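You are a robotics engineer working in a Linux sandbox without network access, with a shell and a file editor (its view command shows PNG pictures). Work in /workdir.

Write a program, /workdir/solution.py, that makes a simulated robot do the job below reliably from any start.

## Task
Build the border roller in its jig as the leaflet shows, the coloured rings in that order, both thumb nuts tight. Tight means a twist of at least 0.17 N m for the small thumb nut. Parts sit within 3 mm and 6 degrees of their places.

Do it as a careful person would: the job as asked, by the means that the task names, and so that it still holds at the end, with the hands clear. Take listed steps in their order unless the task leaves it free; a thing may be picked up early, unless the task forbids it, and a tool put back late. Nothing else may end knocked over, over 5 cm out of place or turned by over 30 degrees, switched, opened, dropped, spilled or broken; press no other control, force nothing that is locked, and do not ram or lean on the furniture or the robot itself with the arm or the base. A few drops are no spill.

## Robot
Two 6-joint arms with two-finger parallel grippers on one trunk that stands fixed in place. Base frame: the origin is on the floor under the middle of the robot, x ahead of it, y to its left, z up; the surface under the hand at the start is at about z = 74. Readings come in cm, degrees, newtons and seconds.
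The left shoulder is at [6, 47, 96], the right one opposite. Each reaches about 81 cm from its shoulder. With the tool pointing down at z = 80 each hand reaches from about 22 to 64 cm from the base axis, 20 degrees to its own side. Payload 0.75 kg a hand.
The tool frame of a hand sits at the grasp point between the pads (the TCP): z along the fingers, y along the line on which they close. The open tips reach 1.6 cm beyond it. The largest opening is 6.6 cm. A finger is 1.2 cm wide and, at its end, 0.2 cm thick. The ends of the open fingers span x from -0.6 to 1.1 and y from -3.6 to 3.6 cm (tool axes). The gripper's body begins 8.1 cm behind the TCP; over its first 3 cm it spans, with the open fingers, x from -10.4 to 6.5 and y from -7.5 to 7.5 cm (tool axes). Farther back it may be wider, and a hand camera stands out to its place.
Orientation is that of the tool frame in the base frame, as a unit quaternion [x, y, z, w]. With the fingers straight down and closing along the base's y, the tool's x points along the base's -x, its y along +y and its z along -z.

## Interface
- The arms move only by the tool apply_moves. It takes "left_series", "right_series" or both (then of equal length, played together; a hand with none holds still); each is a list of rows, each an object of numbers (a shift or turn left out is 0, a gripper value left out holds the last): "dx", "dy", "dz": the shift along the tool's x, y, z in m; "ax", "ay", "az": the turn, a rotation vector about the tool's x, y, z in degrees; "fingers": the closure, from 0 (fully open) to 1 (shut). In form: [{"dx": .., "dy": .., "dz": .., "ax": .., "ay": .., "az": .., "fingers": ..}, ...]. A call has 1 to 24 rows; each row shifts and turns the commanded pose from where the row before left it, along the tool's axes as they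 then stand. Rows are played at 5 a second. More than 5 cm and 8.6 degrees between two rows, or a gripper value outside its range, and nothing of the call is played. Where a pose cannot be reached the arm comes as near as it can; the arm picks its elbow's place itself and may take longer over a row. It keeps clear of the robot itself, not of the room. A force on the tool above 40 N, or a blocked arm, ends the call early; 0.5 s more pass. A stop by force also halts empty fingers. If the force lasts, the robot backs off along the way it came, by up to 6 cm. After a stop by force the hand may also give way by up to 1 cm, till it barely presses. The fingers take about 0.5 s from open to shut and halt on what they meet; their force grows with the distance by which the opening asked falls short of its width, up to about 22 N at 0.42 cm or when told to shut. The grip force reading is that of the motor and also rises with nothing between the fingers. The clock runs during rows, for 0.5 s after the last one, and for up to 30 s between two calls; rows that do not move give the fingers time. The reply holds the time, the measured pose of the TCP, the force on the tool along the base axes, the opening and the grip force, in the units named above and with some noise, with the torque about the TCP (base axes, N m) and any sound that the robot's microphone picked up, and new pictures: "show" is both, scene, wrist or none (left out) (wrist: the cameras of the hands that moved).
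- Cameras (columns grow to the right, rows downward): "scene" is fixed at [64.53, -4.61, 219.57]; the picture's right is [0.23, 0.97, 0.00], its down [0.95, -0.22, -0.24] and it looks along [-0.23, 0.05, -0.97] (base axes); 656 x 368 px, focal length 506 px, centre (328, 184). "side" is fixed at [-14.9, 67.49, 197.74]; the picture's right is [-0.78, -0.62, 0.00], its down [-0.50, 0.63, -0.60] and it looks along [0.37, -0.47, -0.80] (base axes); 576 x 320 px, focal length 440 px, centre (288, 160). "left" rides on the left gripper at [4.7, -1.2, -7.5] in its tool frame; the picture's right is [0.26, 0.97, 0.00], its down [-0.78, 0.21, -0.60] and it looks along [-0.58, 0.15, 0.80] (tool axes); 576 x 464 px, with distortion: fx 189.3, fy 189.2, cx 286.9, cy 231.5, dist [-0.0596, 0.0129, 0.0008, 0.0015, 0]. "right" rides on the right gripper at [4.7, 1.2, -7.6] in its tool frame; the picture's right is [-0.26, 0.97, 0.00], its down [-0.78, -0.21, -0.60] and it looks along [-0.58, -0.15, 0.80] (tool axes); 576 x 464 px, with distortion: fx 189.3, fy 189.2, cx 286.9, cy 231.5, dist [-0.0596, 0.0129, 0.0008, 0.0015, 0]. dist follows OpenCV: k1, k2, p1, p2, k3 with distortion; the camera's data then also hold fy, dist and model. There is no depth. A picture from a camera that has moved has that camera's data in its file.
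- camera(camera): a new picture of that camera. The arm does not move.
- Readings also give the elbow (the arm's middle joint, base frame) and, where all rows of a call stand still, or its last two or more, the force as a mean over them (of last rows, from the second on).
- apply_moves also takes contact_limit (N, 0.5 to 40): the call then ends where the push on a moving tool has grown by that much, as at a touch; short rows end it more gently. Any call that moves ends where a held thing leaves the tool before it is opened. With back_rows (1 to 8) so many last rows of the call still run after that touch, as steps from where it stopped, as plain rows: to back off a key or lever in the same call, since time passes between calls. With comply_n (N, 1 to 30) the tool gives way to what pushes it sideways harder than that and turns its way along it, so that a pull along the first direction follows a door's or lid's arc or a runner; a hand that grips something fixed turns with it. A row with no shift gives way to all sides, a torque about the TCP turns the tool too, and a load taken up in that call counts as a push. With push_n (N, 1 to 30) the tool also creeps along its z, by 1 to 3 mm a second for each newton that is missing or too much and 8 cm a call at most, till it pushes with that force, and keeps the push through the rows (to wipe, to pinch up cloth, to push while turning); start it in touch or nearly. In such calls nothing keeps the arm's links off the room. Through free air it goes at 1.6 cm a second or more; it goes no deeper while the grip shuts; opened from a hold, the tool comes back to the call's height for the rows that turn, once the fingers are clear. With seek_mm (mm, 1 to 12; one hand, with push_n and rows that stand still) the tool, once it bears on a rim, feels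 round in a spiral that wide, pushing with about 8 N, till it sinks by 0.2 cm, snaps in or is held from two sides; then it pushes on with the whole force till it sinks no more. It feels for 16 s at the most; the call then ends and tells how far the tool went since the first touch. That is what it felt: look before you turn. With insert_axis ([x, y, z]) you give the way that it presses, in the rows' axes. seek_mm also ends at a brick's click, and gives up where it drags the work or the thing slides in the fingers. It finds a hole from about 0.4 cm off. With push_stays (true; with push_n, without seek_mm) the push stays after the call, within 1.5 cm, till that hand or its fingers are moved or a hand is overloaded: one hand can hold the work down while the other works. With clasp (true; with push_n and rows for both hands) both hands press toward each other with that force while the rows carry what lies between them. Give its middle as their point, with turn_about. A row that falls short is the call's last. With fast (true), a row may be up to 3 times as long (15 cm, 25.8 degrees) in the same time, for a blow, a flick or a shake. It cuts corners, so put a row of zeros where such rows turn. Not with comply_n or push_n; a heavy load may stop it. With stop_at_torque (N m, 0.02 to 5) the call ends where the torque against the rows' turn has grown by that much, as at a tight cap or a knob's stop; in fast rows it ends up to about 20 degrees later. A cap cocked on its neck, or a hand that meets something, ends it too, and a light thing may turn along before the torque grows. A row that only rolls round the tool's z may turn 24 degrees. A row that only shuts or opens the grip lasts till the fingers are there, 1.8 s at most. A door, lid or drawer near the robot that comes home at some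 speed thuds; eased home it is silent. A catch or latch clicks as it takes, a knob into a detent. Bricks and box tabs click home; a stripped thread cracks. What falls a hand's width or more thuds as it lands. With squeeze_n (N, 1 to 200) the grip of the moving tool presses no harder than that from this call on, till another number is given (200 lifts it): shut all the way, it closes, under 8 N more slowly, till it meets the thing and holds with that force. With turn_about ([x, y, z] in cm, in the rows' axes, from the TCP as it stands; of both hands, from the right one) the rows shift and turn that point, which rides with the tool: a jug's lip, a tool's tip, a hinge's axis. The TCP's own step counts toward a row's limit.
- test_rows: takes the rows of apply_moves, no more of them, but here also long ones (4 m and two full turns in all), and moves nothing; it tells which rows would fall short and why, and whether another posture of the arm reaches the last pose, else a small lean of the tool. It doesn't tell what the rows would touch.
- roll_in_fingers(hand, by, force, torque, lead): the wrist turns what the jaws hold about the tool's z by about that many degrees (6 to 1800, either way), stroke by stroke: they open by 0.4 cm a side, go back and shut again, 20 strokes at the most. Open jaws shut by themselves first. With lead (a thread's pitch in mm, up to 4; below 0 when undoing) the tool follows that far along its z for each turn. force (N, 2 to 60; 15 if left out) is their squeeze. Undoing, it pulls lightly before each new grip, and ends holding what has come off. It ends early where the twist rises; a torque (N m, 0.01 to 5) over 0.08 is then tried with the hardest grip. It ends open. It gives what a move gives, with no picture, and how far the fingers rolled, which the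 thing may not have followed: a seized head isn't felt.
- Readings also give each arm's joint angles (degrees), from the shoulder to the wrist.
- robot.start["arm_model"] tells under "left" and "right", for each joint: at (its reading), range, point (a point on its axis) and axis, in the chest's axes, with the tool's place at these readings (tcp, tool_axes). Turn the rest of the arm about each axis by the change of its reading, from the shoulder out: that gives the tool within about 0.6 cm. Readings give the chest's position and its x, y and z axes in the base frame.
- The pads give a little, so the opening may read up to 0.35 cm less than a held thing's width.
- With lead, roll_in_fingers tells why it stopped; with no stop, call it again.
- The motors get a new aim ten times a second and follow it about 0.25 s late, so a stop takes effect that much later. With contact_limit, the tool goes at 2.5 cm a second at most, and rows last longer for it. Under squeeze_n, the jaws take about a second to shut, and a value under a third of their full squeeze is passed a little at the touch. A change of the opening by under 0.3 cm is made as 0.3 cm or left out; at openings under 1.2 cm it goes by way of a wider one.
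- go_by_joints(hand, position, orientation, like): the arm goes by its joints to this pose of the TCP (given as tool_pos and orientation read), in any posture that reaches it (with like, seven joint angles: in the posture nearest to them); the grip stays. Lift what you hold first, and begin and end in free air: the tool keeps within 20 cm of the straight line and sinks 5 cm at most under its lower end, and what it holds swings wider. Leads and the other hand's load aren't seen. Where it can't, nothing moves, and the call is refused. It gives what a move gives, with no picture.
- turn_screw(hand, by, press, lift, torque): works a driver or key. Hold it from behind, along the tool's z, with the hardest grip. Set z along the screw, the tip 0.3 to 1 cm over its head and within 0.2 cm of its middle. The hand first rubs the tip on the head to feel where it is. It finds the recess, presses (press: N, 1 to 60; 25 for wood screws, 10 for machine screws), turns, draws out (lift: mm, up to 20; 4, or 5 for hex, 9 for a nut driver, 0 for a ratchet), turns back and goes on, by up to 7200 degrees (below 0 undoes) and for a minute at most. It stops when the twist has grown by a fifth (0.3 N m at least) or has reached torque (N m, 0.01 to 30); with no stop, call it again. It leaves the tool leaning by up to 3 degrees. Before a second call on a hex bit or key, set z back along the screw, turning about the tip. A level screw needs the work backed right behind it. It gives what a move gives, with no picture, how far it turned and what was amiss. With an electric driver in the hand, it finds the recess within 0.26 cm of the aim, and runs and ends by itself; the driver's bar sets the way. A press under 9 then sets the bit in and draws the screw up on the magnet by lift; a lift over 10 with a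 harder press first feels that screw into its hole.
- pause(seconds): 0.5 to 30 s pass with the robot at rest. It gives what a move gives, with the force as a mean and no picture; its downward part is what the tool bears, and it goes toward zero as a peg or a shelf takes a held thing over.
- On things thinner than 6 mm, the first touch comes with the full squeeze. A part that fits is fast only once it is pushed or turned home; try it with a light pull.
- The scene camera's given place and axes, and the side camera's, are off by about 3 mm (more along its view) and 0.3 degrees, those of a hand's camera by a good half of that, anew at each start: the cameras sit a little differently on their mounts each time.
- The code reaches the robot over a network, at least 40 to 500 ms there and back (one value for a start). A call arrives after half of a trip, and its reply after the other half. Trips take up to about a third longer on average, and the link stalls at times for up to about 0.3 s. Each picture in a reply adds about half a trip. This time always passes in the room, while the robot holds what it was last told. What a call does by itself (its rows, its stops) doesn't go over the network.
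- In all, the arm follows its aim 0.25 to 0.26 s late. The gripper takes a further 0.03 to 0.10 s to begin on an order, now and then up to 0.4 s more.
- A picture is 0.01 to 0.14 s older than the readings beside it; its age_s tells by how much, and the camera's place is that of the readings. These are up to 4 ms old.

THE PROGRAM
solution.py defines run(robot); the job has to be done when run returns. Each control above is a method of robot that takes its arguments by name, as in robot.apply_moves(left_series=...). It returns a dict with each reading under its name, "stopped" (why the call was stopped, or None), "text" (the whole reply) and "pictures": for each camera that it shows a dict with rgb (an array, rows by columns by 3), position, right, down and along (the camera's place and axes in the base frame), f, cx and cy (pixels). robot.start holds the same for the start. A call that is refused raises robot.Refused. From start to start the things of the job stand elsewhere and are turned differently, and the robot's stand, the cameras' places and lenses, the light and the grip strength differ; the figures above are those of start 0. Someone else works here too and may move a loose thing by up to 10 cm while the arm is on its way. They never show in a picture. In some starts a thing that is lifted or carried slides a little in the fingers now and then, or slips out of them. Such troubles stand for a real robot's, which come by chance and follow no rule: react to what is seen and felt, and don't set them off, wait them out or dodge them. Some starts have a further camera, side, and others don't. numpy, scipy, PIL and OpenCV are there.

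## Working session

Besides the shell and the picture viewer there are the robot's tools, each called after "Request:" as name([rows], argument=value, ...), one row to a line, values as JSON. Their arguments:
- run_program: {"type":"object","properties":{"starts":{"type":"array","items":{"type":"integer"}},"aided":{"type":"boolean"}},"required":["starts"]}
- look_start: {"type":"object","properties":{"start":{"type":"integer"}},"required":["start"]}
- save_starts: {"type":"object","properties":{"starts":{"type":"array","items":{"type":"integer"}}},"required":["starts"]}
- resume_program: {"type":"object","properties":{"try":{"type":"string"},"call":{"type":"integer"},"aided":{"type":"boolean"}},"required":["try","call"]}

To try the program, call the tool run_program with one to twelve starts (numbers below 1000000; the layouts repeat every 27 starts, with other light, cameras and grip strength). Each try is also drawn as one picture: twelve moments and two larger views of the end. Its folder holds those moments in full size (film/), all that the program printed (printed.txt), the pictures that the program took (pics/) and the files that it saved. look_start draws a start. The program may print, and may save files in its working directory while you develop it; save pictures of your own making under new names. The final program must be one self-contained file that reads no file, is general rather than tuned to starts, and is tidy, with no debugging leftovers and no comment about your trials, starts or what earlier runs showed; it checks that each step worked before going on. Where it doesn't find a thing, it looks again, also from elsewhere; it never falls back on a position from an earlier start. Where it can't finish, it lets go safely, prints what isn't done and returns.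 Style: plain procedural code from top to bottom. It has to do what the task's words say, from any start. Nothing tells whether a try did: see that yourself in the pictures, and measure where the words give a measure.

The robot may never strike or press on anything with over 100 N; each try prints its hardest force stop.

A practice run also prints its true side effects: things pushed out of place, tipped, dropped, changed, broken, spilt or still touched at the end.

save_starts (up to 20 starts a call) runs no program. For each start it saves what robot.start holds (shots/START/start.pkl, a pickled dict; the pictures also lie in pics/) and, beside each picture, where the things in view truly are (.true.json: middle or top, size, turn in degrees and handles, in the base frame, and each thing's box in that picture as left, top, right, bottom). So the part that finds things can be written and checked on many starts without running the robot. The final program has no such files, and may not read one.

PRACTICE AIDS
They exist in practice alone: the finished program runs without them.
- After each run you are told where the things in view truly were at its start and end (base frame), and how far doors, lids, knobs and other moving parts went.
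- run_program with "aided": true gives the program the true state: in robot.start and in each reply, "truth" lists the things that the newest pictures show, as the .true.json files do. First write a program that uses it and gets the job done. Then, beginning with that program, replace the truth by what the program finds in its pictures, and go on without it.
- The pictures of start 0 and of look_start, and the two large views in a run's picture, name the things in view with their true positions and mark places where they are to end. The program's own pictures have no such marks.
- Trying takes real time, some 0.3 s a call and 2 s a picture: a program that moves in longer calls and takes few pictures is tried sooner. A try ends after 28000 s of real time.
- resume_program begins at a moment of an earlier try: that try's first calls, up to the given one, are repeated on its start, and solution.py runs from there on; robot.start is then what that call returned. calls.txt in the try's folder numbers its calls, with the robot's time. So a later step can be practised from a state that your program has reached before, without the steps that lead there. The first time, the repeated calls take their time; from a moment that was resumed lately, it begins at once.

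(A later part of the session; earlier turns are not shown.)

Request:
run_program(starts=[55,59,60,61,63,65,68,69,70,71,72,73])

```text
start 55: the program ran to its end; ended at 1557 s after 753 calls; force stops 0; side effects: none; picture: runs/046_start55/film.png
truly, at the start (base frame, cm): white bush middle [32.6, -9.3, 75.3], turned 51.0 degrees; square core middle [60.7, 11.0, 79.1], turned 47.0 degrees; black bar ring middle [46.0, 32.1, 75.3], turned -117.0 degrees; red dot ring middle [48.5, -25.0, 75.4], turned -32.0 degrees; yellow diamond ring middle [29.7, 20.0, 75.3], turned 112.0 degrees; green leaf ring middle [55.4, -35.4, 75.7], turned -126.0 degrees; yellow diamond ring middle [55.1, 23.1, 75.4], turned 74.0 degrees; red dot ring middle [43.3, 11.0, 75.4], turned -146.0 degrees; black bar ring middle [40.1, -15.5, 75.3], turned 87.0 degrees; end disc middle [39.5, -37.0, 75.3], turned -30.0 degrees; white bush middle [36.9, 0.2, 75.3], turned 25.0 degrees; blue side plate middle [55.5, -26.5, 76.0], turned -90.0 degrees; small thumb nut middle [60.1, -5.0, 75.6], turned -38.0 degrees; small thumb nut middle [63.8, -10.0, 74.7], turned -129.0 degrees; blue roller frame middle [49.5, -4.6, 81.4], turned -90.0 degrees; roller work board middle [46.0, -1.0, 76.0], turned -90.0 degrees
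truly, at the end (base frame, cm): white bush middle [49.9, 3.3, 75.9], turned 59.0 degrees; square core middle [49.8, 3.2, 80.5], turned 44.0 degrees; black bar ring middle [49.8, 3.2, 77.1], turned 134.0 degrees; red dot ring middle [49.8, 3.2, 82.6], turned -46.0 degrees; yellow diamond ring middle [49.8, 3.3, 81.6], turned 44.0 degrees; green leaf ring middle [49.9, 3.3, 80.3], turned -136.0 degrees; yellow diamond ring middle [49.9, 3.3, 79.0], turned 44.0 degrees; red dot ring middle [49.8, 3.2, 78.0], turned 134.0 degrees; black bar ring middle [49.8, 3.2, 83.5], turned 43.0 degrees; end disc middle [49.8, 3.3, 84.3], turned -46.0 degrees; white bush middle [49.8, 3.3, 85.2], turned 68.0 degrees; blue side plate middle [49.7, 0.9, 86.0], turned -92.0 degrees; small thumb nut middle [49.7, -1.4, 87.0], turned -121.0 degrees; small thumb nut middle [49.9, 3.3, 87.0], turned 126.0 degrees
Setback: the fingers missed the nut; they were [0.31 0.11 0.7 ] cm off their aim
Setback: the fingers missed the nut; they were [0.27 0.12 0.67] cm off their aim
The roller is built and both nuts are tight.

start 59: the program ran to its end; ended at 1874 s after 950 calls; force stops 0; side effects: none; picture: runs/046_start59/film.png
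truly, at the start (base frame, cm): white bush middle [28.1, -4.0, 74.4], turned 87.0 degrees; square core middle [59.3, 11.5, 79.1], turned -46.0 degrees; black bar ring middle [45.5, 30.5, 75.3], turned -90.0 degrees; red dot ring middle [34.9, -23.2, 75.4], turned -97.0 degrees; yellow diamond ring middle [37.7, 25.9, 75.4], turned -165.0 degrees; green leaf ring middle [32.4, -37.2, 75.7], turned -72.0 degrees; yellow diamond ring middle [61.5, 22.8, 75.4], turned -62.0 degrees; red dot ring middle [44.5, 12.5, 75.4], turned -25.0 degrees; black bar ring middle [35.3, -12.4, 75.3], turned 76.0 degrees; end disc middle [43.1, -34.7, 75.3], turned 98.0 degrees; white bush middle [42.5, -16.1, 75.3], turned 111.0 degrees; blue side plate middle [55.5, -26.5, 76.0], turned -90.0 degrees; small thumb nut middle [59.8, -10.2, 75.6], turned 23.0 degrees; small thumb nut middle [44.1, -8.9, 75.6], turned -84.0 degrees; blue roller frame middle [49.5, -4.6, 81.4], turned -90.0 degrees; roller work board middle [46.0, -1.0, 76.0], turned -90.0 degrees
truly, at the end (base frame, cm): white bush middle [49.8, 3.4, 85.2], turned -59.0 degrees; square core middle [49.8, 3.4, 80.5], turned -30.0 degrees; black bar ring middle [49.8, 3.4, 83.5], turned -29.0 degrees; red dot ring middle [49.8, 3.4, 82.6], turned -120.0 degrees; yellow diamond ring middle [49.8, 3.5, 81.6], turned -120.0 degrees; green leaf ring middle [49.8, 3.4, 80.3], turned -120.0 degrees; yellow diamond ring middle [49.8, 3.5, 79.0], turned -120.0 degrees; red dot ring middle [49.8, 3.5, 78.0], turned -30.0 degrees; black bar ring middle [49.8, 3.4, 77.1], turned 62.0 degrees; end disc middle [49.8, 3.4, 84.3], turned -120.0 degrees; white bush middle [49.8, 3.4, 75.9], turned 130.0 degrees; blue side plate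 middle [49.7, 1.0, 86.0], turned -92.0 degrees; small thumb nut middle [49.6, -1.3, 87.0], turned 24.0 degrees; small thumb nut middle [49.8, 3.4, 87.0], turned -104.0 degrees
Setback: a pose is beyond the reach of the right arm
Setback: the black ring has slipped in the left hand
Setback: the end disc does not go on
Setback: the end disc has moved
Setback: the end disc has moved
The roller is built and both nuts are tight.

start 60: the program ran to its end; ended at 1756 s after 772 calls; force stops 0; side effects: none; picture: runs/046_start60/film.png
truly, at the start (base frame, cm): white bush middle [33.8, 5.0, 75.3], turned -169.0 degrees; square core middle [57.6, 11.3, 79.1], turned -177.0 degrees; black bar ring middle [46.8, 34.2, 75.3], turned -174.0 degrees; red dot ring middle [48.4, -20.5, 75.4], turned -13.0 degrees; yellow diamond ring middle [30.7, 21.4, 75.4], turned 145.0 degrees; green leaf ring middle [35.1, -38.7, 75.7], turned 67.0 degrees; yellow diamond ring middle [57.4, 23.2, 75.4], turned -62.0 degrees; red dot ring middle [44.5, 12.5, 75.4], turned -25.0 degrees; black bar ring middle [34.2, -14.0, 75.3], turned 143.0 degrees; end disc middle [44.2, -34.3, 75.3], turned 133.0 degrees; white bush middle [34.2, -1.9, 75.3], turned -163.0 degrees; blue side plate middle [55.5, -26.5, 76.0], turned -90.0 degrees; small thumb nut middle [59.0, -14.1, 75.6], turned 48.0 degrees; small thumb nut middle [55.9, -19.2, 75.6], turned 88.0 degrees; blue roller frame middle [49.5, -4.6, 81.4], turned -90.0 degrees; roller work board middle [46.0, -1.0, 76.0], turned -90.0 degrees
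truly, at the end (base frame, cm): white bush middle [49.8, 3.3, 85.2], turned 124.0 degrees; square core middle [49.8, 3.3, 80.5], turned 122.0 degrees; black bar ring middle [49.7, 3.3, 83.5], turned 32.0 degrees; red dot ring middle [49.8, 3.2, 82.6], turned -58.0 degrees; yellow diamond ring middle [49.7, 3.3, 81.6], turned 32.0 degrees; green leaf ring middle [49.7, 3.3, 80.3], turned 32.0 degrees; yellow diamond ring middle [49.8, 3.3, 79.0], turned -148.0 degrees; red dot ring middle [49.8, 3.3, 78.0], turned -148.0 degrees; black bar ring middle [49.8, 3.3, 77.1], turned 122.0 degrees; end disc middle [49.7, 3.3, 84.3], turned 122.0 degrees; white bush middle [49.9, 3.3, 75.9], turned 176.0 degrees; blue side plate middle [49.8, 0.9, 86.0], turned -93.0 degrees; small thumb nut middle [49.6, -1.4, 87.0], turned 39.0 degrees; small thumb nut middle [49.8, 3.3, 87.0], turned 78.0 degrees
The roller is built and both nuts are tight.

start 61: the program ran to its end; ended at 1865 s after 850 calls; force stops 0; side effects: none; picture: runs/046_start61/film.png
truly, at the start (base frame, cm): white bush middle [28.3, -2.1, 74.4], turned 116.0 degrees; square core middle [57.9, 8.8, 79.1], turned -5.0 degrees; black bar ring middle [42.0, 32.0, 75.3], turned 103.0 degrees; red dot ring middle [36.4, -3.0, 75.4], turned 106.0 degrees; yellow diamond ring middle [33.2, 22.0, 75.4], turned -163.0 degrees; green leaf ring middle [34.9, -33.5, 75.7], turned -103.0 degrees; yellow diamond ring middle [54.5, 24.4, 75.4], turned 136.0 degrees; red dot ring middle [45.3, 10.0, 75.4], turned -116.0 degrees; black bar ring middle [33.8, -13.0, 75.3], turned 163.0 degrees; end disc middle [48.8, -36.1, 75.3], turned 97.0 degrees; white bush middle [54.3, 1.1, 75.3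], turned -153.0 degrees; blue side plate middle [55.5, -26.5, 76.0], turned -90.0 degrees; small thumb nut middle [56.8, -7.8, 75.6], turned 2.0 degrees; small thumb nut middle [60.9, -17.1, 75.6], turned 177.0 degrees; blue roller frame middle [49.5, -4.6, 81.4], turned -90.0 degrees; roller work board middle [46.0, -1.0, 76.0], turned -90.0 degrees
truly, at the end (base frame, cm): white bush middle [50.1, 3.5, 75.9], turned -165.0 degrees; square core middle [50.1, 3.5, 80.5], turned 32.0 degrees; black bar ring middle [50.1, 3.6, 83.5], turned 122.0 degrees; red dot ring middle [50.2, 3.6, 78.0], turned 32.0 degrees; yellow diamond ring middle [50.1, 3.6, 81.6], turned 122.0 degrees; green leaf ring middle [50.1, 3.6, 80.3], turned -148.0 degrees; yellow diamond ring middle [50.2, 3.6, 79.0], turned 122.0 degrees; red dot ring middle [50.2, 3.6, 82.6], turned -148.0 degrees; black bar ring middle [50.1, 3.6, 77.1], turned 122.0 degrees; end disc middle [50.1, 3.5, 84.3], turned -148.0 degrees; white bush middle [50.1, 3.5, 85.2], turned -149.0 degrees; blue side plate middle [50.0, 1.3, 86.0], turned -92.0 degrees; small thumb nut middle [50.1, 3.5, 87.0], turned -120.0 degrees; small thumb nut middle [49.9, -1.2, 87.0], turned -171.0 degrees
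Setback: the fingers missed the core; they were [ 0.3  -0.07  0.25] cm off their aim
Setback: the fingers missed the red ring; they were [ 0.14 -0.38  0.66] cm off their aim
Setback: the yellow ring is not where it was
The roller is built and both nuts are tight.

start 63: the program ran to its end; ended at 1750 s after 778 calls; force stops 0; side effects: none; picture: runs/046_start63/film.png
truly, at the start (base frame, cm): white bush middle [28.0, -7.9, 74.4], turned 70.0 degrees; square core middle [54.3, 15.0, 79.1], turned 94.0 degrees; black bar ring middle [47.6, 36.9, 75.3], turned -132.0 degrees; red dot ring middle [42.9, -3.7, 75.4], turned -60.0 degrees; yellow diamond ring middle [29.7, 22.9, 75.3], turned 107.0 degrees; green leaf ring middle [35.8, -28.8, 75.7], turned 78.0 degrees; yellow diamond ring middle [59.3, 30.9, 75.4], turned 86.0 degrees; red dot ring middle [44.7, 21.8, 75.4], turned 72.0 degrees; black bar ring middle [41.1, -20.3, 75.3], turned -155.0 degrees; end disc middle [48.2, -25.2, 75.3], turned -90.0 degrees; white bush middle [36.5, 6.0, 75.3], turned -90.0 degrees; blue side plate middle [55.5, -21.5, 76.0], turned -90.0 degrees; small thumb nut middle [53.2, -13.1, 75.6], turned -29.0 degrees; small thumb nut middle [58.0, -0.9, 75.6], turned -5.0 degrees; blue roller frame middle [49.5, 0.4, 81.4], turned -90.0 degrees; roller work board middle [46.0, 4.0, 76.0], turned -90.0 degrees
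truly, at the end (base frame, cm): white bush middle [49.6, 8.2, 85.2], turned 28.0 degrees; square core middle [49.6, 8.2, 80.5], turned 152.0 degrees; black bar ring middle [49.6, 8.2, 77.1], turned 62.0 degrees; red dot ring middle [49.6, 8.2, 78.0], turned -118.0 degrees; yellow diamond ring middle [49.6, 8.2, 81.6], turned 152.0 degrees; green leaf ring middle [49.6, 8.3, 80.3], turned 62.0 degrees; yellow diamond ring middle [49.6, 8.2, 79.0], turned -29.0 degrees; red dot ring middle [49.6, 8.2, 82.6], turned -28.0 degrees; black bar ring middle [49.6, 8.2, 83.5], turned 152.0 degrees; end disc middle [49.5, 8.2, 84.3], turned -118.0 degrees; white bush middle [49.6, 8.2, 75.9], turned -107.0 degrees; blue side plate middle [49.5, 5.9, 86.0], turned -92.0 degrees; small thumb nut middle [49.5, 3.5, 87.0], turned -37.0 degrees; small thumb nut middle [49.6, 8.2, 87.0], turned -12.0 degrees
Setback: the yellow ring is not where it was
Setback: the fingers missed the nut; they were [0.26 0.09 0.47] cm off their aim
Setback: the fingers missed the nut; they were [-0.19 -0.18 -0.32] cm off their aim
The roller is built and both nuts are tight.

start 65: the program ran to its end; ended at 1548 s after 772 calls; force stops 0; side effects: none; picture: runs/046_start65/film.png
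truly, at the start (base frame, cm): white bush middle [28.2, 7.0, 74.4], turned 161.0 degrees; square core middle [52.3, 11.5, 79.1], turned 20.0 degrees; black bar ring middle [43.8, 27.5, 75.3], turned 110.0 degrees; red dot ring middle [34.7, -4.3, 75.4], turned -179.0 degrees; yellow diamond ring middle [33.5, 23.7, 75.4], turned 37.0 degrees; green leaf ring middle [33.2, -38.5, 75.7], turned -173.0 degrees; yellow diamond ring middle [58.2, 24.0, 75.4], turned 119.0 degrees; red dot ring middle [44.3, 14.1, 75.4], turned -163.0 degrees; black bar ring middle [36.0, -20.0, 75.3], turned -12.0 degrees; end disc middle [49.4, -27.0, 75.3], turned 109.0 degrees; white bush middle [56.8, -8.1, 75.3], turned 116.0 degrees; blue side plate middle [55.5, -26.5, 76.0], turned -90.0 degrees; small thumb nut middle [44.3, -9.6, 75.6], turned 136.0 degrees; small thumb nut middle [44.4, -14.3, 75.6], turned 62.0 degrees; blue roller frame middle [49.5, -4.6, 81.4], turned -90.0 degrees; roller work board middle [46.0, -1.0, 76.0], turned -90.0 degrees
truly, at the end (base frame, cm): white bush middle [50.0, 3.3, 75.9], turned -72.0 degrees; square core middle [50.0, 3.3, 80.5], turned 40.0 degrees; black bar ring middle [50.0, 3.3, 77.1], turned 129.0 degrees; red dot ring middle [50.0, 3.3, 78.0], turned -141.0 degrees; yellow diamond ring middle [50.0, 3.3, 81.6], turned 39.0 degrees; green leaf ring middle [50.0, 3.3, 80.3], turned 129.0 degrees; yellow diamond ring middle [50.0, 3.3, 79.0], turned 38.0 degrees; red dot ring middle [50.0, 3.3, 82.6], turned -141.0 degrees; black bar ring middle [50.0, 3.3, 83.5], turned -50.0 degrees; end disc middle [50.0, 3.3, 84.3], turned -140.0 degrees; white bush middle [50.0, 3.3, 85.2], turned 55.0 degrees; blue side plate middle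 [49.9, 1.0, 86.0], turned -92.0 degrees; small thumb nut middle [49.7, -1.3, 87.0], turned 159.0 degrees; small thumb nut middle [49.9, 3.3, 87.0], turned 27.0 degrees
The roller is built and both nuts are tight.

start 68: the program ran to its end; ended at 1743 s after 762 calls; force stops 0; side effects: none; picture: runs/046_start68/film.png
truly, at the start (base frame, cm): white bush middle [29.3, 12.4, 75.3], turned -8.0 degrees; square core middle [55.0, 17.0, 79.1], turned 166.0 degrees; black bar ring middle [43.0, 37.6, 75.3], turned -128.0 degrees; red dot ring middle [30.7, -6.9, 75.4], turned 84.0 degrees; yellow diamond ring middle [32.5, 27.9, 75.4], turned -26.0 degrees; green leaf ring middle [43.4, -25.2, 75.7], turned -134.0 degrees; yellow diamond ring middle [54.8, 24.4, 75.4], turned 90.0 degrees; red dot ring middle [41.3, 21.2, 75.4], turned -99.0 degrees; black bar ring middle [31.0, -15.0, 75.3], turned -12.0 degrees; end disc middle [27.7, -33.4, 75.3], turned 69.0 degrees; white bush middle [53.0, -3.2, 75.3], turned -63.0 degrees; blue side plate middle [50.5, -21.5, 76.0], turned -90.0 degrees; small thumb nut middle [50.3, 5.5, 75.6], turned 121.0 degrees; small thumb nut middle [59.0, -4.5, 74.7], turned -102.0 degrees; blue roller frame middle [44.5, 0.4, 81.4], turned -90.0 degrees; roller work board middle [41.0, 4.0, 76.0], turned -90.0 degrees
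truly, at the end (base frame, cm): white bush middle [44.7, 8.0, 75.9], turned 72.0 degrees; square core middle [44.6, 8.0, 80.5], turned 131.0 degrees; black bar ring middle [44.5, 8.1, 83.5], turned 131.0 degrees; red dot ring middle [44.6, 8.1, 78.0], turned 40.0 degrees; yellow diamond ring middle [44.5, 8.1, 81.6], turned -50.0 degrees; green leaf ring middle [44.5, 8.0, 80.3], turned -139.0 degrees; yellow diamond ring middle [44.6, 8.1, 79.0], turned 41.0 degrees; red dot ring middle [44.5, 8.1, 82.6], turned 131.0 degrees; black bar ring middle [44.6, 8.0, 77.1], turned -51.0 degrees; end disc middle [44.6, 8.0, 84.3], turned 131.0 degrees; white bush middle [44.6, 8.1, 85.2], turned -125.0 degrees; blue side plate middle [44.6, 5.8, 86.0], turned -92.0 degrees; small thumb nut middle [44.5, 3.3, 87.0], turned -146.0 degrees; small thumb nut middle [44.6, 8.0, 87.0], turned -89.0 degrees
Setback: the end disc has slipped in the left hand
Setback: the fingers missed the nut; they were [-0.16 -0.02 -0.45] cm off their aim
The roller is built and both nuts are tight.

start 69: the program ran to its end; ended at 1472 s after 720 calls; force stops 0; side effects: none; picture: runs/046_start69/film.png
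truly, at the start (base frame, cm): white bush middle [27.8, 0.7, 75.3], turned 5.0 degrees; square core middle [50.4, 4.2, 79.1], turned 175.0 degrees; black bar ring middle [37.2, 16.6, 75.3], turned 36.0 degrees; red dot ring middle [50.4, -14.2, 75.4], turned -11.0 degrees; yellow diamond ring middle [28.6, 18.0, 75.4], turned -99.0 degrees; green leaf ring middle [32.2, -39.3, 75.7], turned 112.0 degrees; yellow diamond ring middle [49.9, 18.5, 75.4], turned 7.0 degrees; red dot ring middle [37.9, 4.1, 75.4], turned 84.0 degrees; black bar ring middle [33.3, -21.1, 75.3], turned 86.0 degrees; end disc middle [58.2, -37.9, 75.0], turned -167.0 degrees; white bush middle [52.1, -22.3, 75.3], turned 76.0 degrees; blue side plate middle [50.5, -31.5, 76.0], turned -90.0 degrees; small thumb nut middle [58.9, -18.4, 74.7], turned 7.0 degrees; small thumb nut middle [44.1, -25.8, 75.6], turned -143.0 degrees; blue roller frame middle [44.5, -9.6, 81.4], turned -90.0 degrees; roller work board middle [41.0, -6.0, 76.0], turned -90.0 degrees
truly, at the end (base frame, cm): white bush middle [44.9, -1.7, 75.9], turned 47.0 degrees; square core middle [44.9, -1.8, 80.5], turned -142.0 degrees; black bar ring middle [44.8, -1.7, 77.1], turned -52.0 degrees; red dot ring middle [44.9, -1.8, 82.6], turned -52.0 degrees; yellow diamond ring middle [44.8, -1.7, 81.6], turned -52.0 degrees; green leaf ring middle [44.9, -1.7, 80.3], turned -142.0 degrees; yellow diamond ring middle [44.9, -1.7, 79.0], turned -52.0 degrees; red dot ring middle [44.9, -1.7, 78.0], turned 38.0 degrees; black bar ring middle [44.8, -1.8, 83.5], turned 38.0 degrees; end disc middle [44.9, -1.7, 84.3], turned -52.0 degrees; white bush middle [44.9, -1.7, 85.2], turned 32.0 degrees; blue side plate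 middle [44.7, -4.2, 86.0], turned -92.0 degrees; small thumb nut middle [44.7, -6.4, 87.0], turned 34.0 degrees; small thumb nut middle [44.9, -1.7, 87.0], turned -67.0 degrees
The roller is built and both nuts are tight.

start 70: the program ran to its end; ended at 2068 s after 439 calls; force stops 0; side effects: none; picture: runs/046_start70/film.png
truly, at the start (base frame, cm): white bush middle [28.2, 6.7, 74.4], turned -25.0 degrees; square core middle [59.2, 9.3, 79.1], turned -51.0 degrees; black bar ring middle [43.5, 34.3, 75.3], turned -104.0 degrees; red dot ring middle [56.8, -15.5, 75.4], turned -111.0 degrees; yellow diamond ring middle [32.4, 21.6, 75.4], turned -124.0 degrees; green leaf ring middle [37.6, -35.8, 75.7], turned 175.0 degrees; yellow diamond ring middle [57.8, 26.0, 75.4], turned -13.0 degrees; red dot ring middle [44.5, 12.5, 75.4], turned -25.0 degrees; black bar ring middle [33.4, -21.8, 75.3], turned 56.0 degrees; end disc middle [44.7, -33.5, 75.3], turned 99.0 degrees; white bush middle [34.0, -1.7, 75.3], turned 136.0 degrees; blue side plate middle [55.5, -26.5, 76.0], turned -90.0 degrees; small thumb nut middle [61.2, -4.7, 75.6], turned -131.0 degrees; small thumb nut middle [59.1, 2.5, 75.6], turned -141.0 degrees; blue roller frame middle [49.5, -4.6, 81.4], turned -90.0 degrees; roller work board middle [46.0, -1.0, 76.0], turned -90.0 degrees
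truly, at the end (base frame, cm): white bush middle [28.2, 6.7, 74.4], turned -25.0 degrees; square core middle [49.3, 3.3, 80.5], turned -32.0 degrees; black bar ring middle [49.3, 3.3, 77.1], turned 147.0 degrees; red dot ring middle [51.9, -10.1, 75.4], turned -110.0 degrees; yellow diamond ring middle [49.3, 3.3, 81.6], turned -123.0 degrees; green leaf ring middle [49.3, 3.3, 80.3], turned -123.0 degrees; yellow diamond ring middle [49.4, 3.3, 79.0], turned -32.0 degrees; red dot ring middle [49.4, 3.3, 78.0], turned -33.0 degrees; black bar ring middle [33.4, -21.8, 75.3], turned 56.0 degrees; end disc middle [44.7, -33.5, 75.3], turned 99.0 degrees; white bush middle [49.4, 3.3, 75.9], turned 177.0 degrees; blue side plate middle [55.5, -26.5, 76.0], turned -90.0 degrees; small thumb nut middle [61.2, -4.7, 75.6], turned -131.0 degrees; small thumb nut middle [42.2, -9.1, 75.6], turned -91.0 degrees
Setback: the red ring is not where it was
Setback: the red ring is out of reach
Setback: the red ring is out of reach
Setback: the red ring is out of reach
Setback: the red ring is out of reach
Setback: the red ring is out of reach
Setback: the red ring is out of reach
Setback: the red ring is out of reach
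Setback: the red ring is out of reach
Setback: the red ring is out of reach
Setback: the red ring is out of reach
Setback: the red ring is out of reach
Setback: the red ring is out of reach
Setback: the red ring is out of reach
Setback: the red ring is out of reach
Setback: the red ring is out of reach
Setback: the red ring is out of reach
Setback: the red ring is out of reach
Setback: the red ring is out of reach
Setback: the red ring is out of reach
Setback: the red ring is out of reach
Setback: the red ring is out of reach
Setback: the red ring is out of reach
Setback: the red ring is out of reach
Setback: the red ring is out of reach
Setback: the red ring is out of reach
Setback: the red ring is out of reach
Setback: the red ring is out of reach
Setback: the red ring is out of reach
Setback: the red ring is out of reach
Setback: the red ring is out of reach
Setback: the red ring is out of reach
Setback: the red ring is out of reach
Setback: the red ring is out of reach
Setback: the red ring is out of reach
Setback: the red ring is out of reach
Setback: the red ring is out of reach
Setback: the red ring is out of reach
Setback: the red ring is out of reach
Setback: the red ring is out of reach
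Setback: the red ring is out of reach
Setback: the red ring is out of reach
Setback: the red ring is out of reach
Setback: the red ring is out of reach
Setback: the red ring is out of reach
Setback: the red ring is out of reach
Setback: the red ring is out of reach
Setback: the red ring is out of reach
Setback: the red ring is out of reach
Setback: the red ring is out of reach
Setback: the red ring is out of reach
Not done: fit the red ring, fit the black ring, fit the end disc, fit the bush, fit the side plate, fit the nut, fit the nut, tighten a nut, tighten a nut.

start 71: the program ran to its end; ended at 1625 s after 755 calls; force stops 0; side effects: none; picture: runs/046_start71/film.png
truly, at the start (base frame, cm): white bush middle [28.5, 1.1, 74.4], turned -170.0 degrees; square core middle [57.2, 9.9, 79.1], turned 138.0 degrees; black bar ring middle [45.5, 30.5, 75.3], turned -90.0 degrees; red dot ring middle [34.4, -10.7, 75.4], turned 5.0 degrees; yellow diamond ring middle [30.4, 21.6, 75.4], turned 79.0 degrees; green leaf ring middle [33.0, -28.4, 75.7], turned -141.0 degrees; yellow diamond ring middle [59.3, 20.6, 75.4], turned -144.0 degrees; red dot ring middle [44.2, 17.2, 75.4], turned 82.0 degrees; black bar ring middle [42.8, -18.4, 75.3], turned -173.0 degrees; end disc middle [63.3, -32.4, 75.0], turned -64.0 degrees; white bush middle [56.0, -11.1, 75.3], turned -111.0 degrees; blue side plate middle [55.5, -26.5, 76.0], turned -90.0 degrees; small thumb nut middle [63.4, -11.6, 74.7], turned 86.0 degrees; small thumb nut middle [58.3, -17.8, 75.6], turned 118.0 degrees; blue roller frame middle [49.5, -4.6, 81.4], turned -90.0 degrees; roller work board middle [46.0, -1.0, 76.0], turned -90.0 degrees
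truly, at the end (base frame, cm): white bush middle [50.1, 3.6, 75.9], turned -27.0 degrees; square core middle [50.0, 3.6, 80.5], turned 138.0 degrees; black bar ring middle [50.1, 3.6, 77.1], turned 138.0 degrees; red dot ring middle [50.1, 3.6, 78.0], turned 48.0 degrees; yellow diamond ring middle [50.1, 3.6, 81.6], turned -42.0 degrees; green leaf ring middle [50.1, 3.6, 80.3], turned -132.0 degrees; yellow diamond ring middle [50.1, 3.6, 79.0], turned -132.0 degrees; red dot ring middle [50.0, 3.6, 82.6], turned -42.0 degrees; black bar ring middle [50.0, 3.5, 83.5], turned -42.0 degrees; end disc middle [50.0, 3.7, 84.3], turned -42.0 degrees; white bush middle [50.1, 3.6, 85.2], turned -170.0 degrees; blue side plate middle [49.9, 1.2, 86.0], turned -92.0 degrees; small thumb nut middle [50.1, 3.6, 87.0], turned 99.0 degrees; small thumb nut middle [49.9, -1.1, 87.0], turned 107.0 degrees
The roller is built and both nuts are tight.

start 72: the program ran to its end; ended at 1571 s after 669 calls; force stops 0; side effects: none; picture: runs/046_start72/film.png
truly, at the start (base frame, cm): white bush middle [31.9, 21.8, 75.3], turned 144.0 degrees; square core middle [55.8, 16.9, 79.1], turned -5.0 degrees; black bar ring middle [45.1, 32.3, 75.3], turned -161.0 degrees; red dot ring middle [40.9, -20.5, 75.4], turned -92.0 degrees; yellow diamond ring middle [28.3, 31.0, 75.4], turned 125.0 degrees; green leaf ring middle [29.8, -26.7, 75.7], turned 129.0 degrees; yellow diamond ring middle [53.5, 31.1, 75.4], turned 86.0 degrees; red dot ring middle [39.9, 20.7, 75.4], turned -53.0 degrees; black bar ring middle [29.3, 0.0, 75.3], turned 75.0 degrees; end disc middle [50.4, -30.1, 75.3], turned -86.0 degrees; white bush middle [37.3, -4.0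, 75.3], turned -76.0 degrees; blue side plate middle [50.5, -21.5, 76.0], turned -90.0 degrees; small thumb nut middle [52.2, -1.3, 75.6], turned -110.0 degrees; small thumb nut middle [50.9, -11.9, 75.6], turned 148.0 degrees; blue roller frame middle [44.5, 0.4, 81.4], turned -90.0 degrees; roller work board middle [41.0, 4.0, 76.0], turned -90.0 degrees
truly, at the end (base frame, cm): white bush middle [44.9, 8.1, 85.2], turned 173.0 degrees; square core middle [44.9, 8.1, 80.5], turned -43.0 degrees; black bar ring middle [44.9, 8.1, 83.5], turned -133.0 degrees; red dot ring middle [44.9, 8.0, 82.6], turned -133.0 degrees; yellow diamond ring middle [44.8, 8.1, 81.6], turned -133.0 degrees; green leaf ring middle [44.9, 8.1, 80.3], turned 137.0 degrees; yellow diamond ring middle [44.8, 8.1, 79.0], turned 47.0 degrees; red dot ring middle [44.9, 8.1, 78.0], turned -43.0 degrees; black bar ring middle [44.9, 8.1, 77.1], turned 136.0 degrees; end disc middle [44.9, 8.0, 84.3], turned 47.0 degrees; white bush middle [44.9, 8.0, 75.9], turned -85.0 degrees; blue side plate middle [44.7, 5.8, 86.0], turned -92.0 degrees; small thumb nut middle [44.7, 3.4, 87.0], turned -145.0 degrees; small thumb nut middle [44.9, 8.1, 87.0], turned 115.0 degrees
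The roller is built and both nuts are tight.

start 73: the program ran to its end; ended at 1657 s after 823 calls; force stops 0; side effects: none; picture: runs/046_start73/film.png
truly, at the start (base frame, cm): white bush middle [28.3, 14.4, 74.4], turned -177.0 degrees; square core middle [51.1, 21.1, 79.1], turned -123.0 degrees; black bar ring middle [48.2, 40.4, 75.3], turned -13.0 degrees; red dot ring middle [62.4, -9.0, 75.3], turned 101.0 degrees; yellow diamond ring middle [39.9, 30.6, 75.4], turned -8.0 degrees; green leaf ring middle [36.3, -27.9, 75.7], turned -79.0 degrees; yellow diamond ring middle [61.4, 25.4, 75.4], turned -74.0 degrees; red dot ring middle [43.5, 13.4, 75.4], turned 4.0 degrees; black bar ring middle [36.0, -15.0, 75.3], turned -12.0 degrees; end disc middle [49.4, -32.5, 75.3], turned 46.0 degrees; white bush middle [36.5, -7.0, 75.3], turned -94.0 degrees; blue side plate middle [55.5, -21.5, 76.0], turned -90.0 degrees; small thumb nut middle [44.6, -7.8, 75.6], turned 120.0 degrees; small thumb nut middle [58.0, 6.4, 75.6], turned 50.0 degrees; blue roller frame middle [49.5, 0.4, 81.4], turned -90.0 degrees; roller work board middle [46.0, 4.0, 76.0], turned -90.0 degrees
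truly, at the end (base frame, cm): white bush middle [49.6, 8.2, 85.2], turned 122.0 degrees; square core middle [49.6, 8.2, 80.5], turned 142.0 degrees; black bar ring middle [49.6, 8.2, 77.1], turned -38.0 degrees; red dot ring middle [49.6, 8.3, 82.6], turned 52.0 degrees; yellow diamond ring middle [49.6, 8.2, 81.6], turned -128.0 degrees; green leaf ring middle [49.6, 8.3, 80.3], turned -39.0 degrees; yellow diamond ring middle [49.7, 8.2, 79.0], turned -128.0 degrees; red dot ring middle [49.7, 8.2, 78.0], turned -38.0 degrees; black bar ring middle [49.6, 8.3, 83.5], turned -38.0 degrees; end disc middle [49.6, 8.3, 84.3], turned 52.0 degrees; blue side plate middle [49.5, 5.9, 86.0], turned -92.0 degrees; small thumb nut middle [49.5, 3.5, 87.0], turned 107.0 degrees; small thumb nut middle [49.7, 8.2, 87.0], turned 117.0 degrees
Setback: a pose is beyond the reach of the left arm
The roller is built and both nuts are tight.
```

```bash
cd /workdir && cmp solution.py solution_046.py && echo same; ls runs/046_start70 runs/046_start70/film; ls runs/046_start70/pics | wc -l; ls runs/046_start70/pics | tail -8; sed -n 370,400p runs/046_start70/calls.txt
```

```text
same
runs/046_start70:
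calls.txt
film
film.png
pics
printed.txt
solution.py

runs/046_start70/film:
00_0s.png
01_48s.png
02_109s.png
03_184s.png
04_295s.png
05_414s.png
06_643s.png
07_897s.png
08_1151s.png
09_1461s.png
10_1730s.png
11_2068s.png
458
494_right.json
494_right.png
495_right.json
495_right.png
497_right.json
497_right.png
498_right.json
498_right.png
370 1410.6 s apply_moves
371 1432.1 s apply_moves
372 1435.5 s apply_moves
373 1441.1 s apply_moves
374 1461.3 s apply_moves
375 1464.7 s apply_moves
376 1470.3 s apply_moves
377 1491.5 s apply_moves
378 1495.0 s apply_moves
379 1500.7 s apply_moves
380 1523.4 s apply_moves
381 1526.9 s apply_moves
382 1532.4 s apply_moves
383 1553.6 s apply_moves
384 1557.1 s apply_moves
385 1562.6 s apply_moves
386 1584.4 s apply_moves
387 1587.9 s apply_moves
388 1593.4 s apply_moves
389 1613.8 s apply_moves
390 1617.2 s apply_moves
391 1622.8 s apply_moves
392 1643.1 s apply_moves
393 1646.6 s apply_moves
394 1652.2 s apply_moves
395 1672.5 s apply_moves
396 1675.9 s apply_moves
397 1681.4 s apply_moves
398 1701.3 s apply_moves
399 1704.7 s apply_moves
400 1710.4 s apply_moves
```

View /workdir/runs/046_start70/film.png

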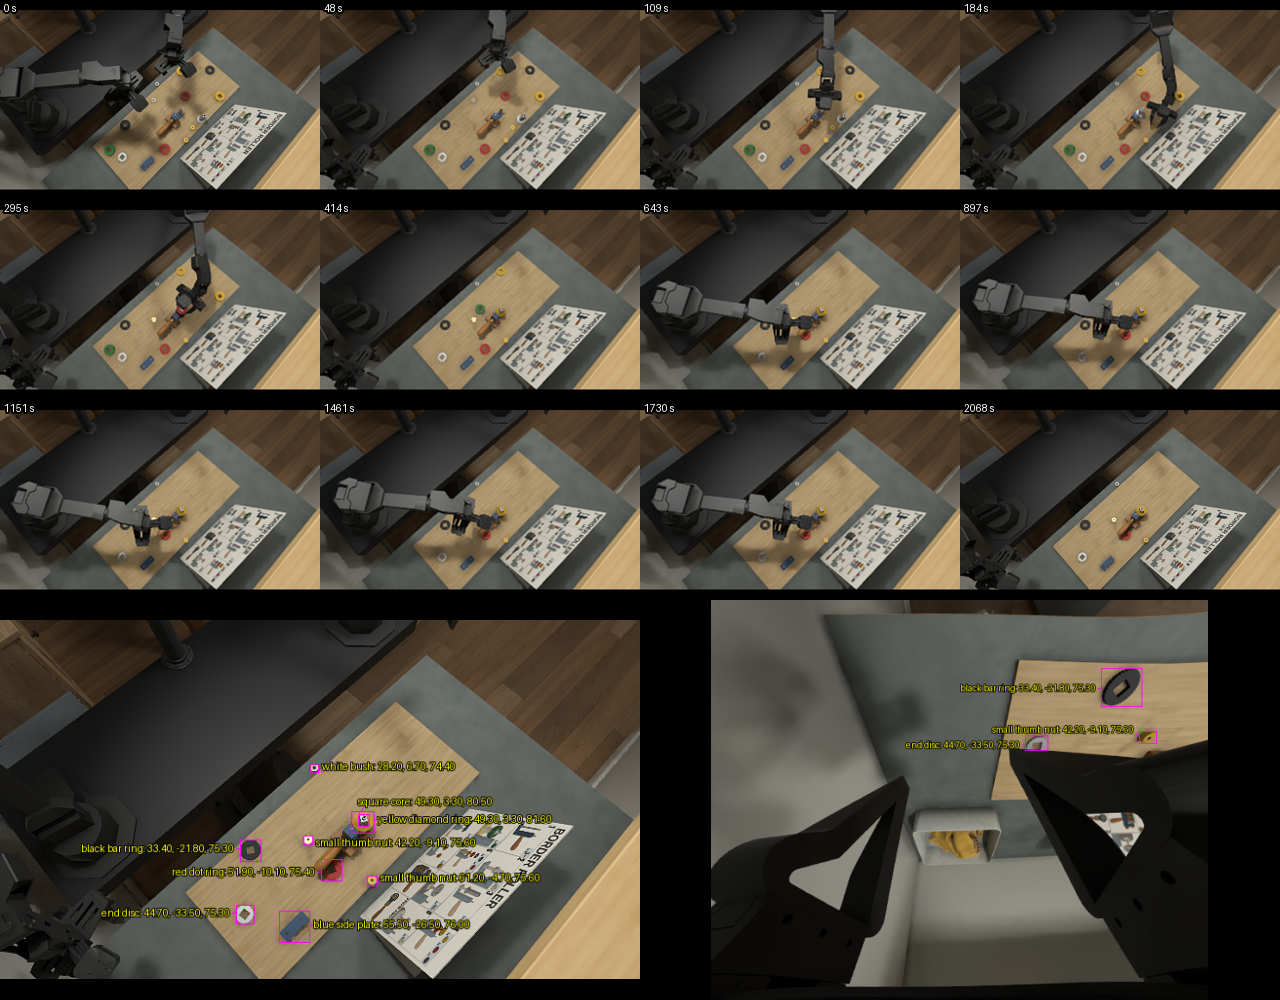

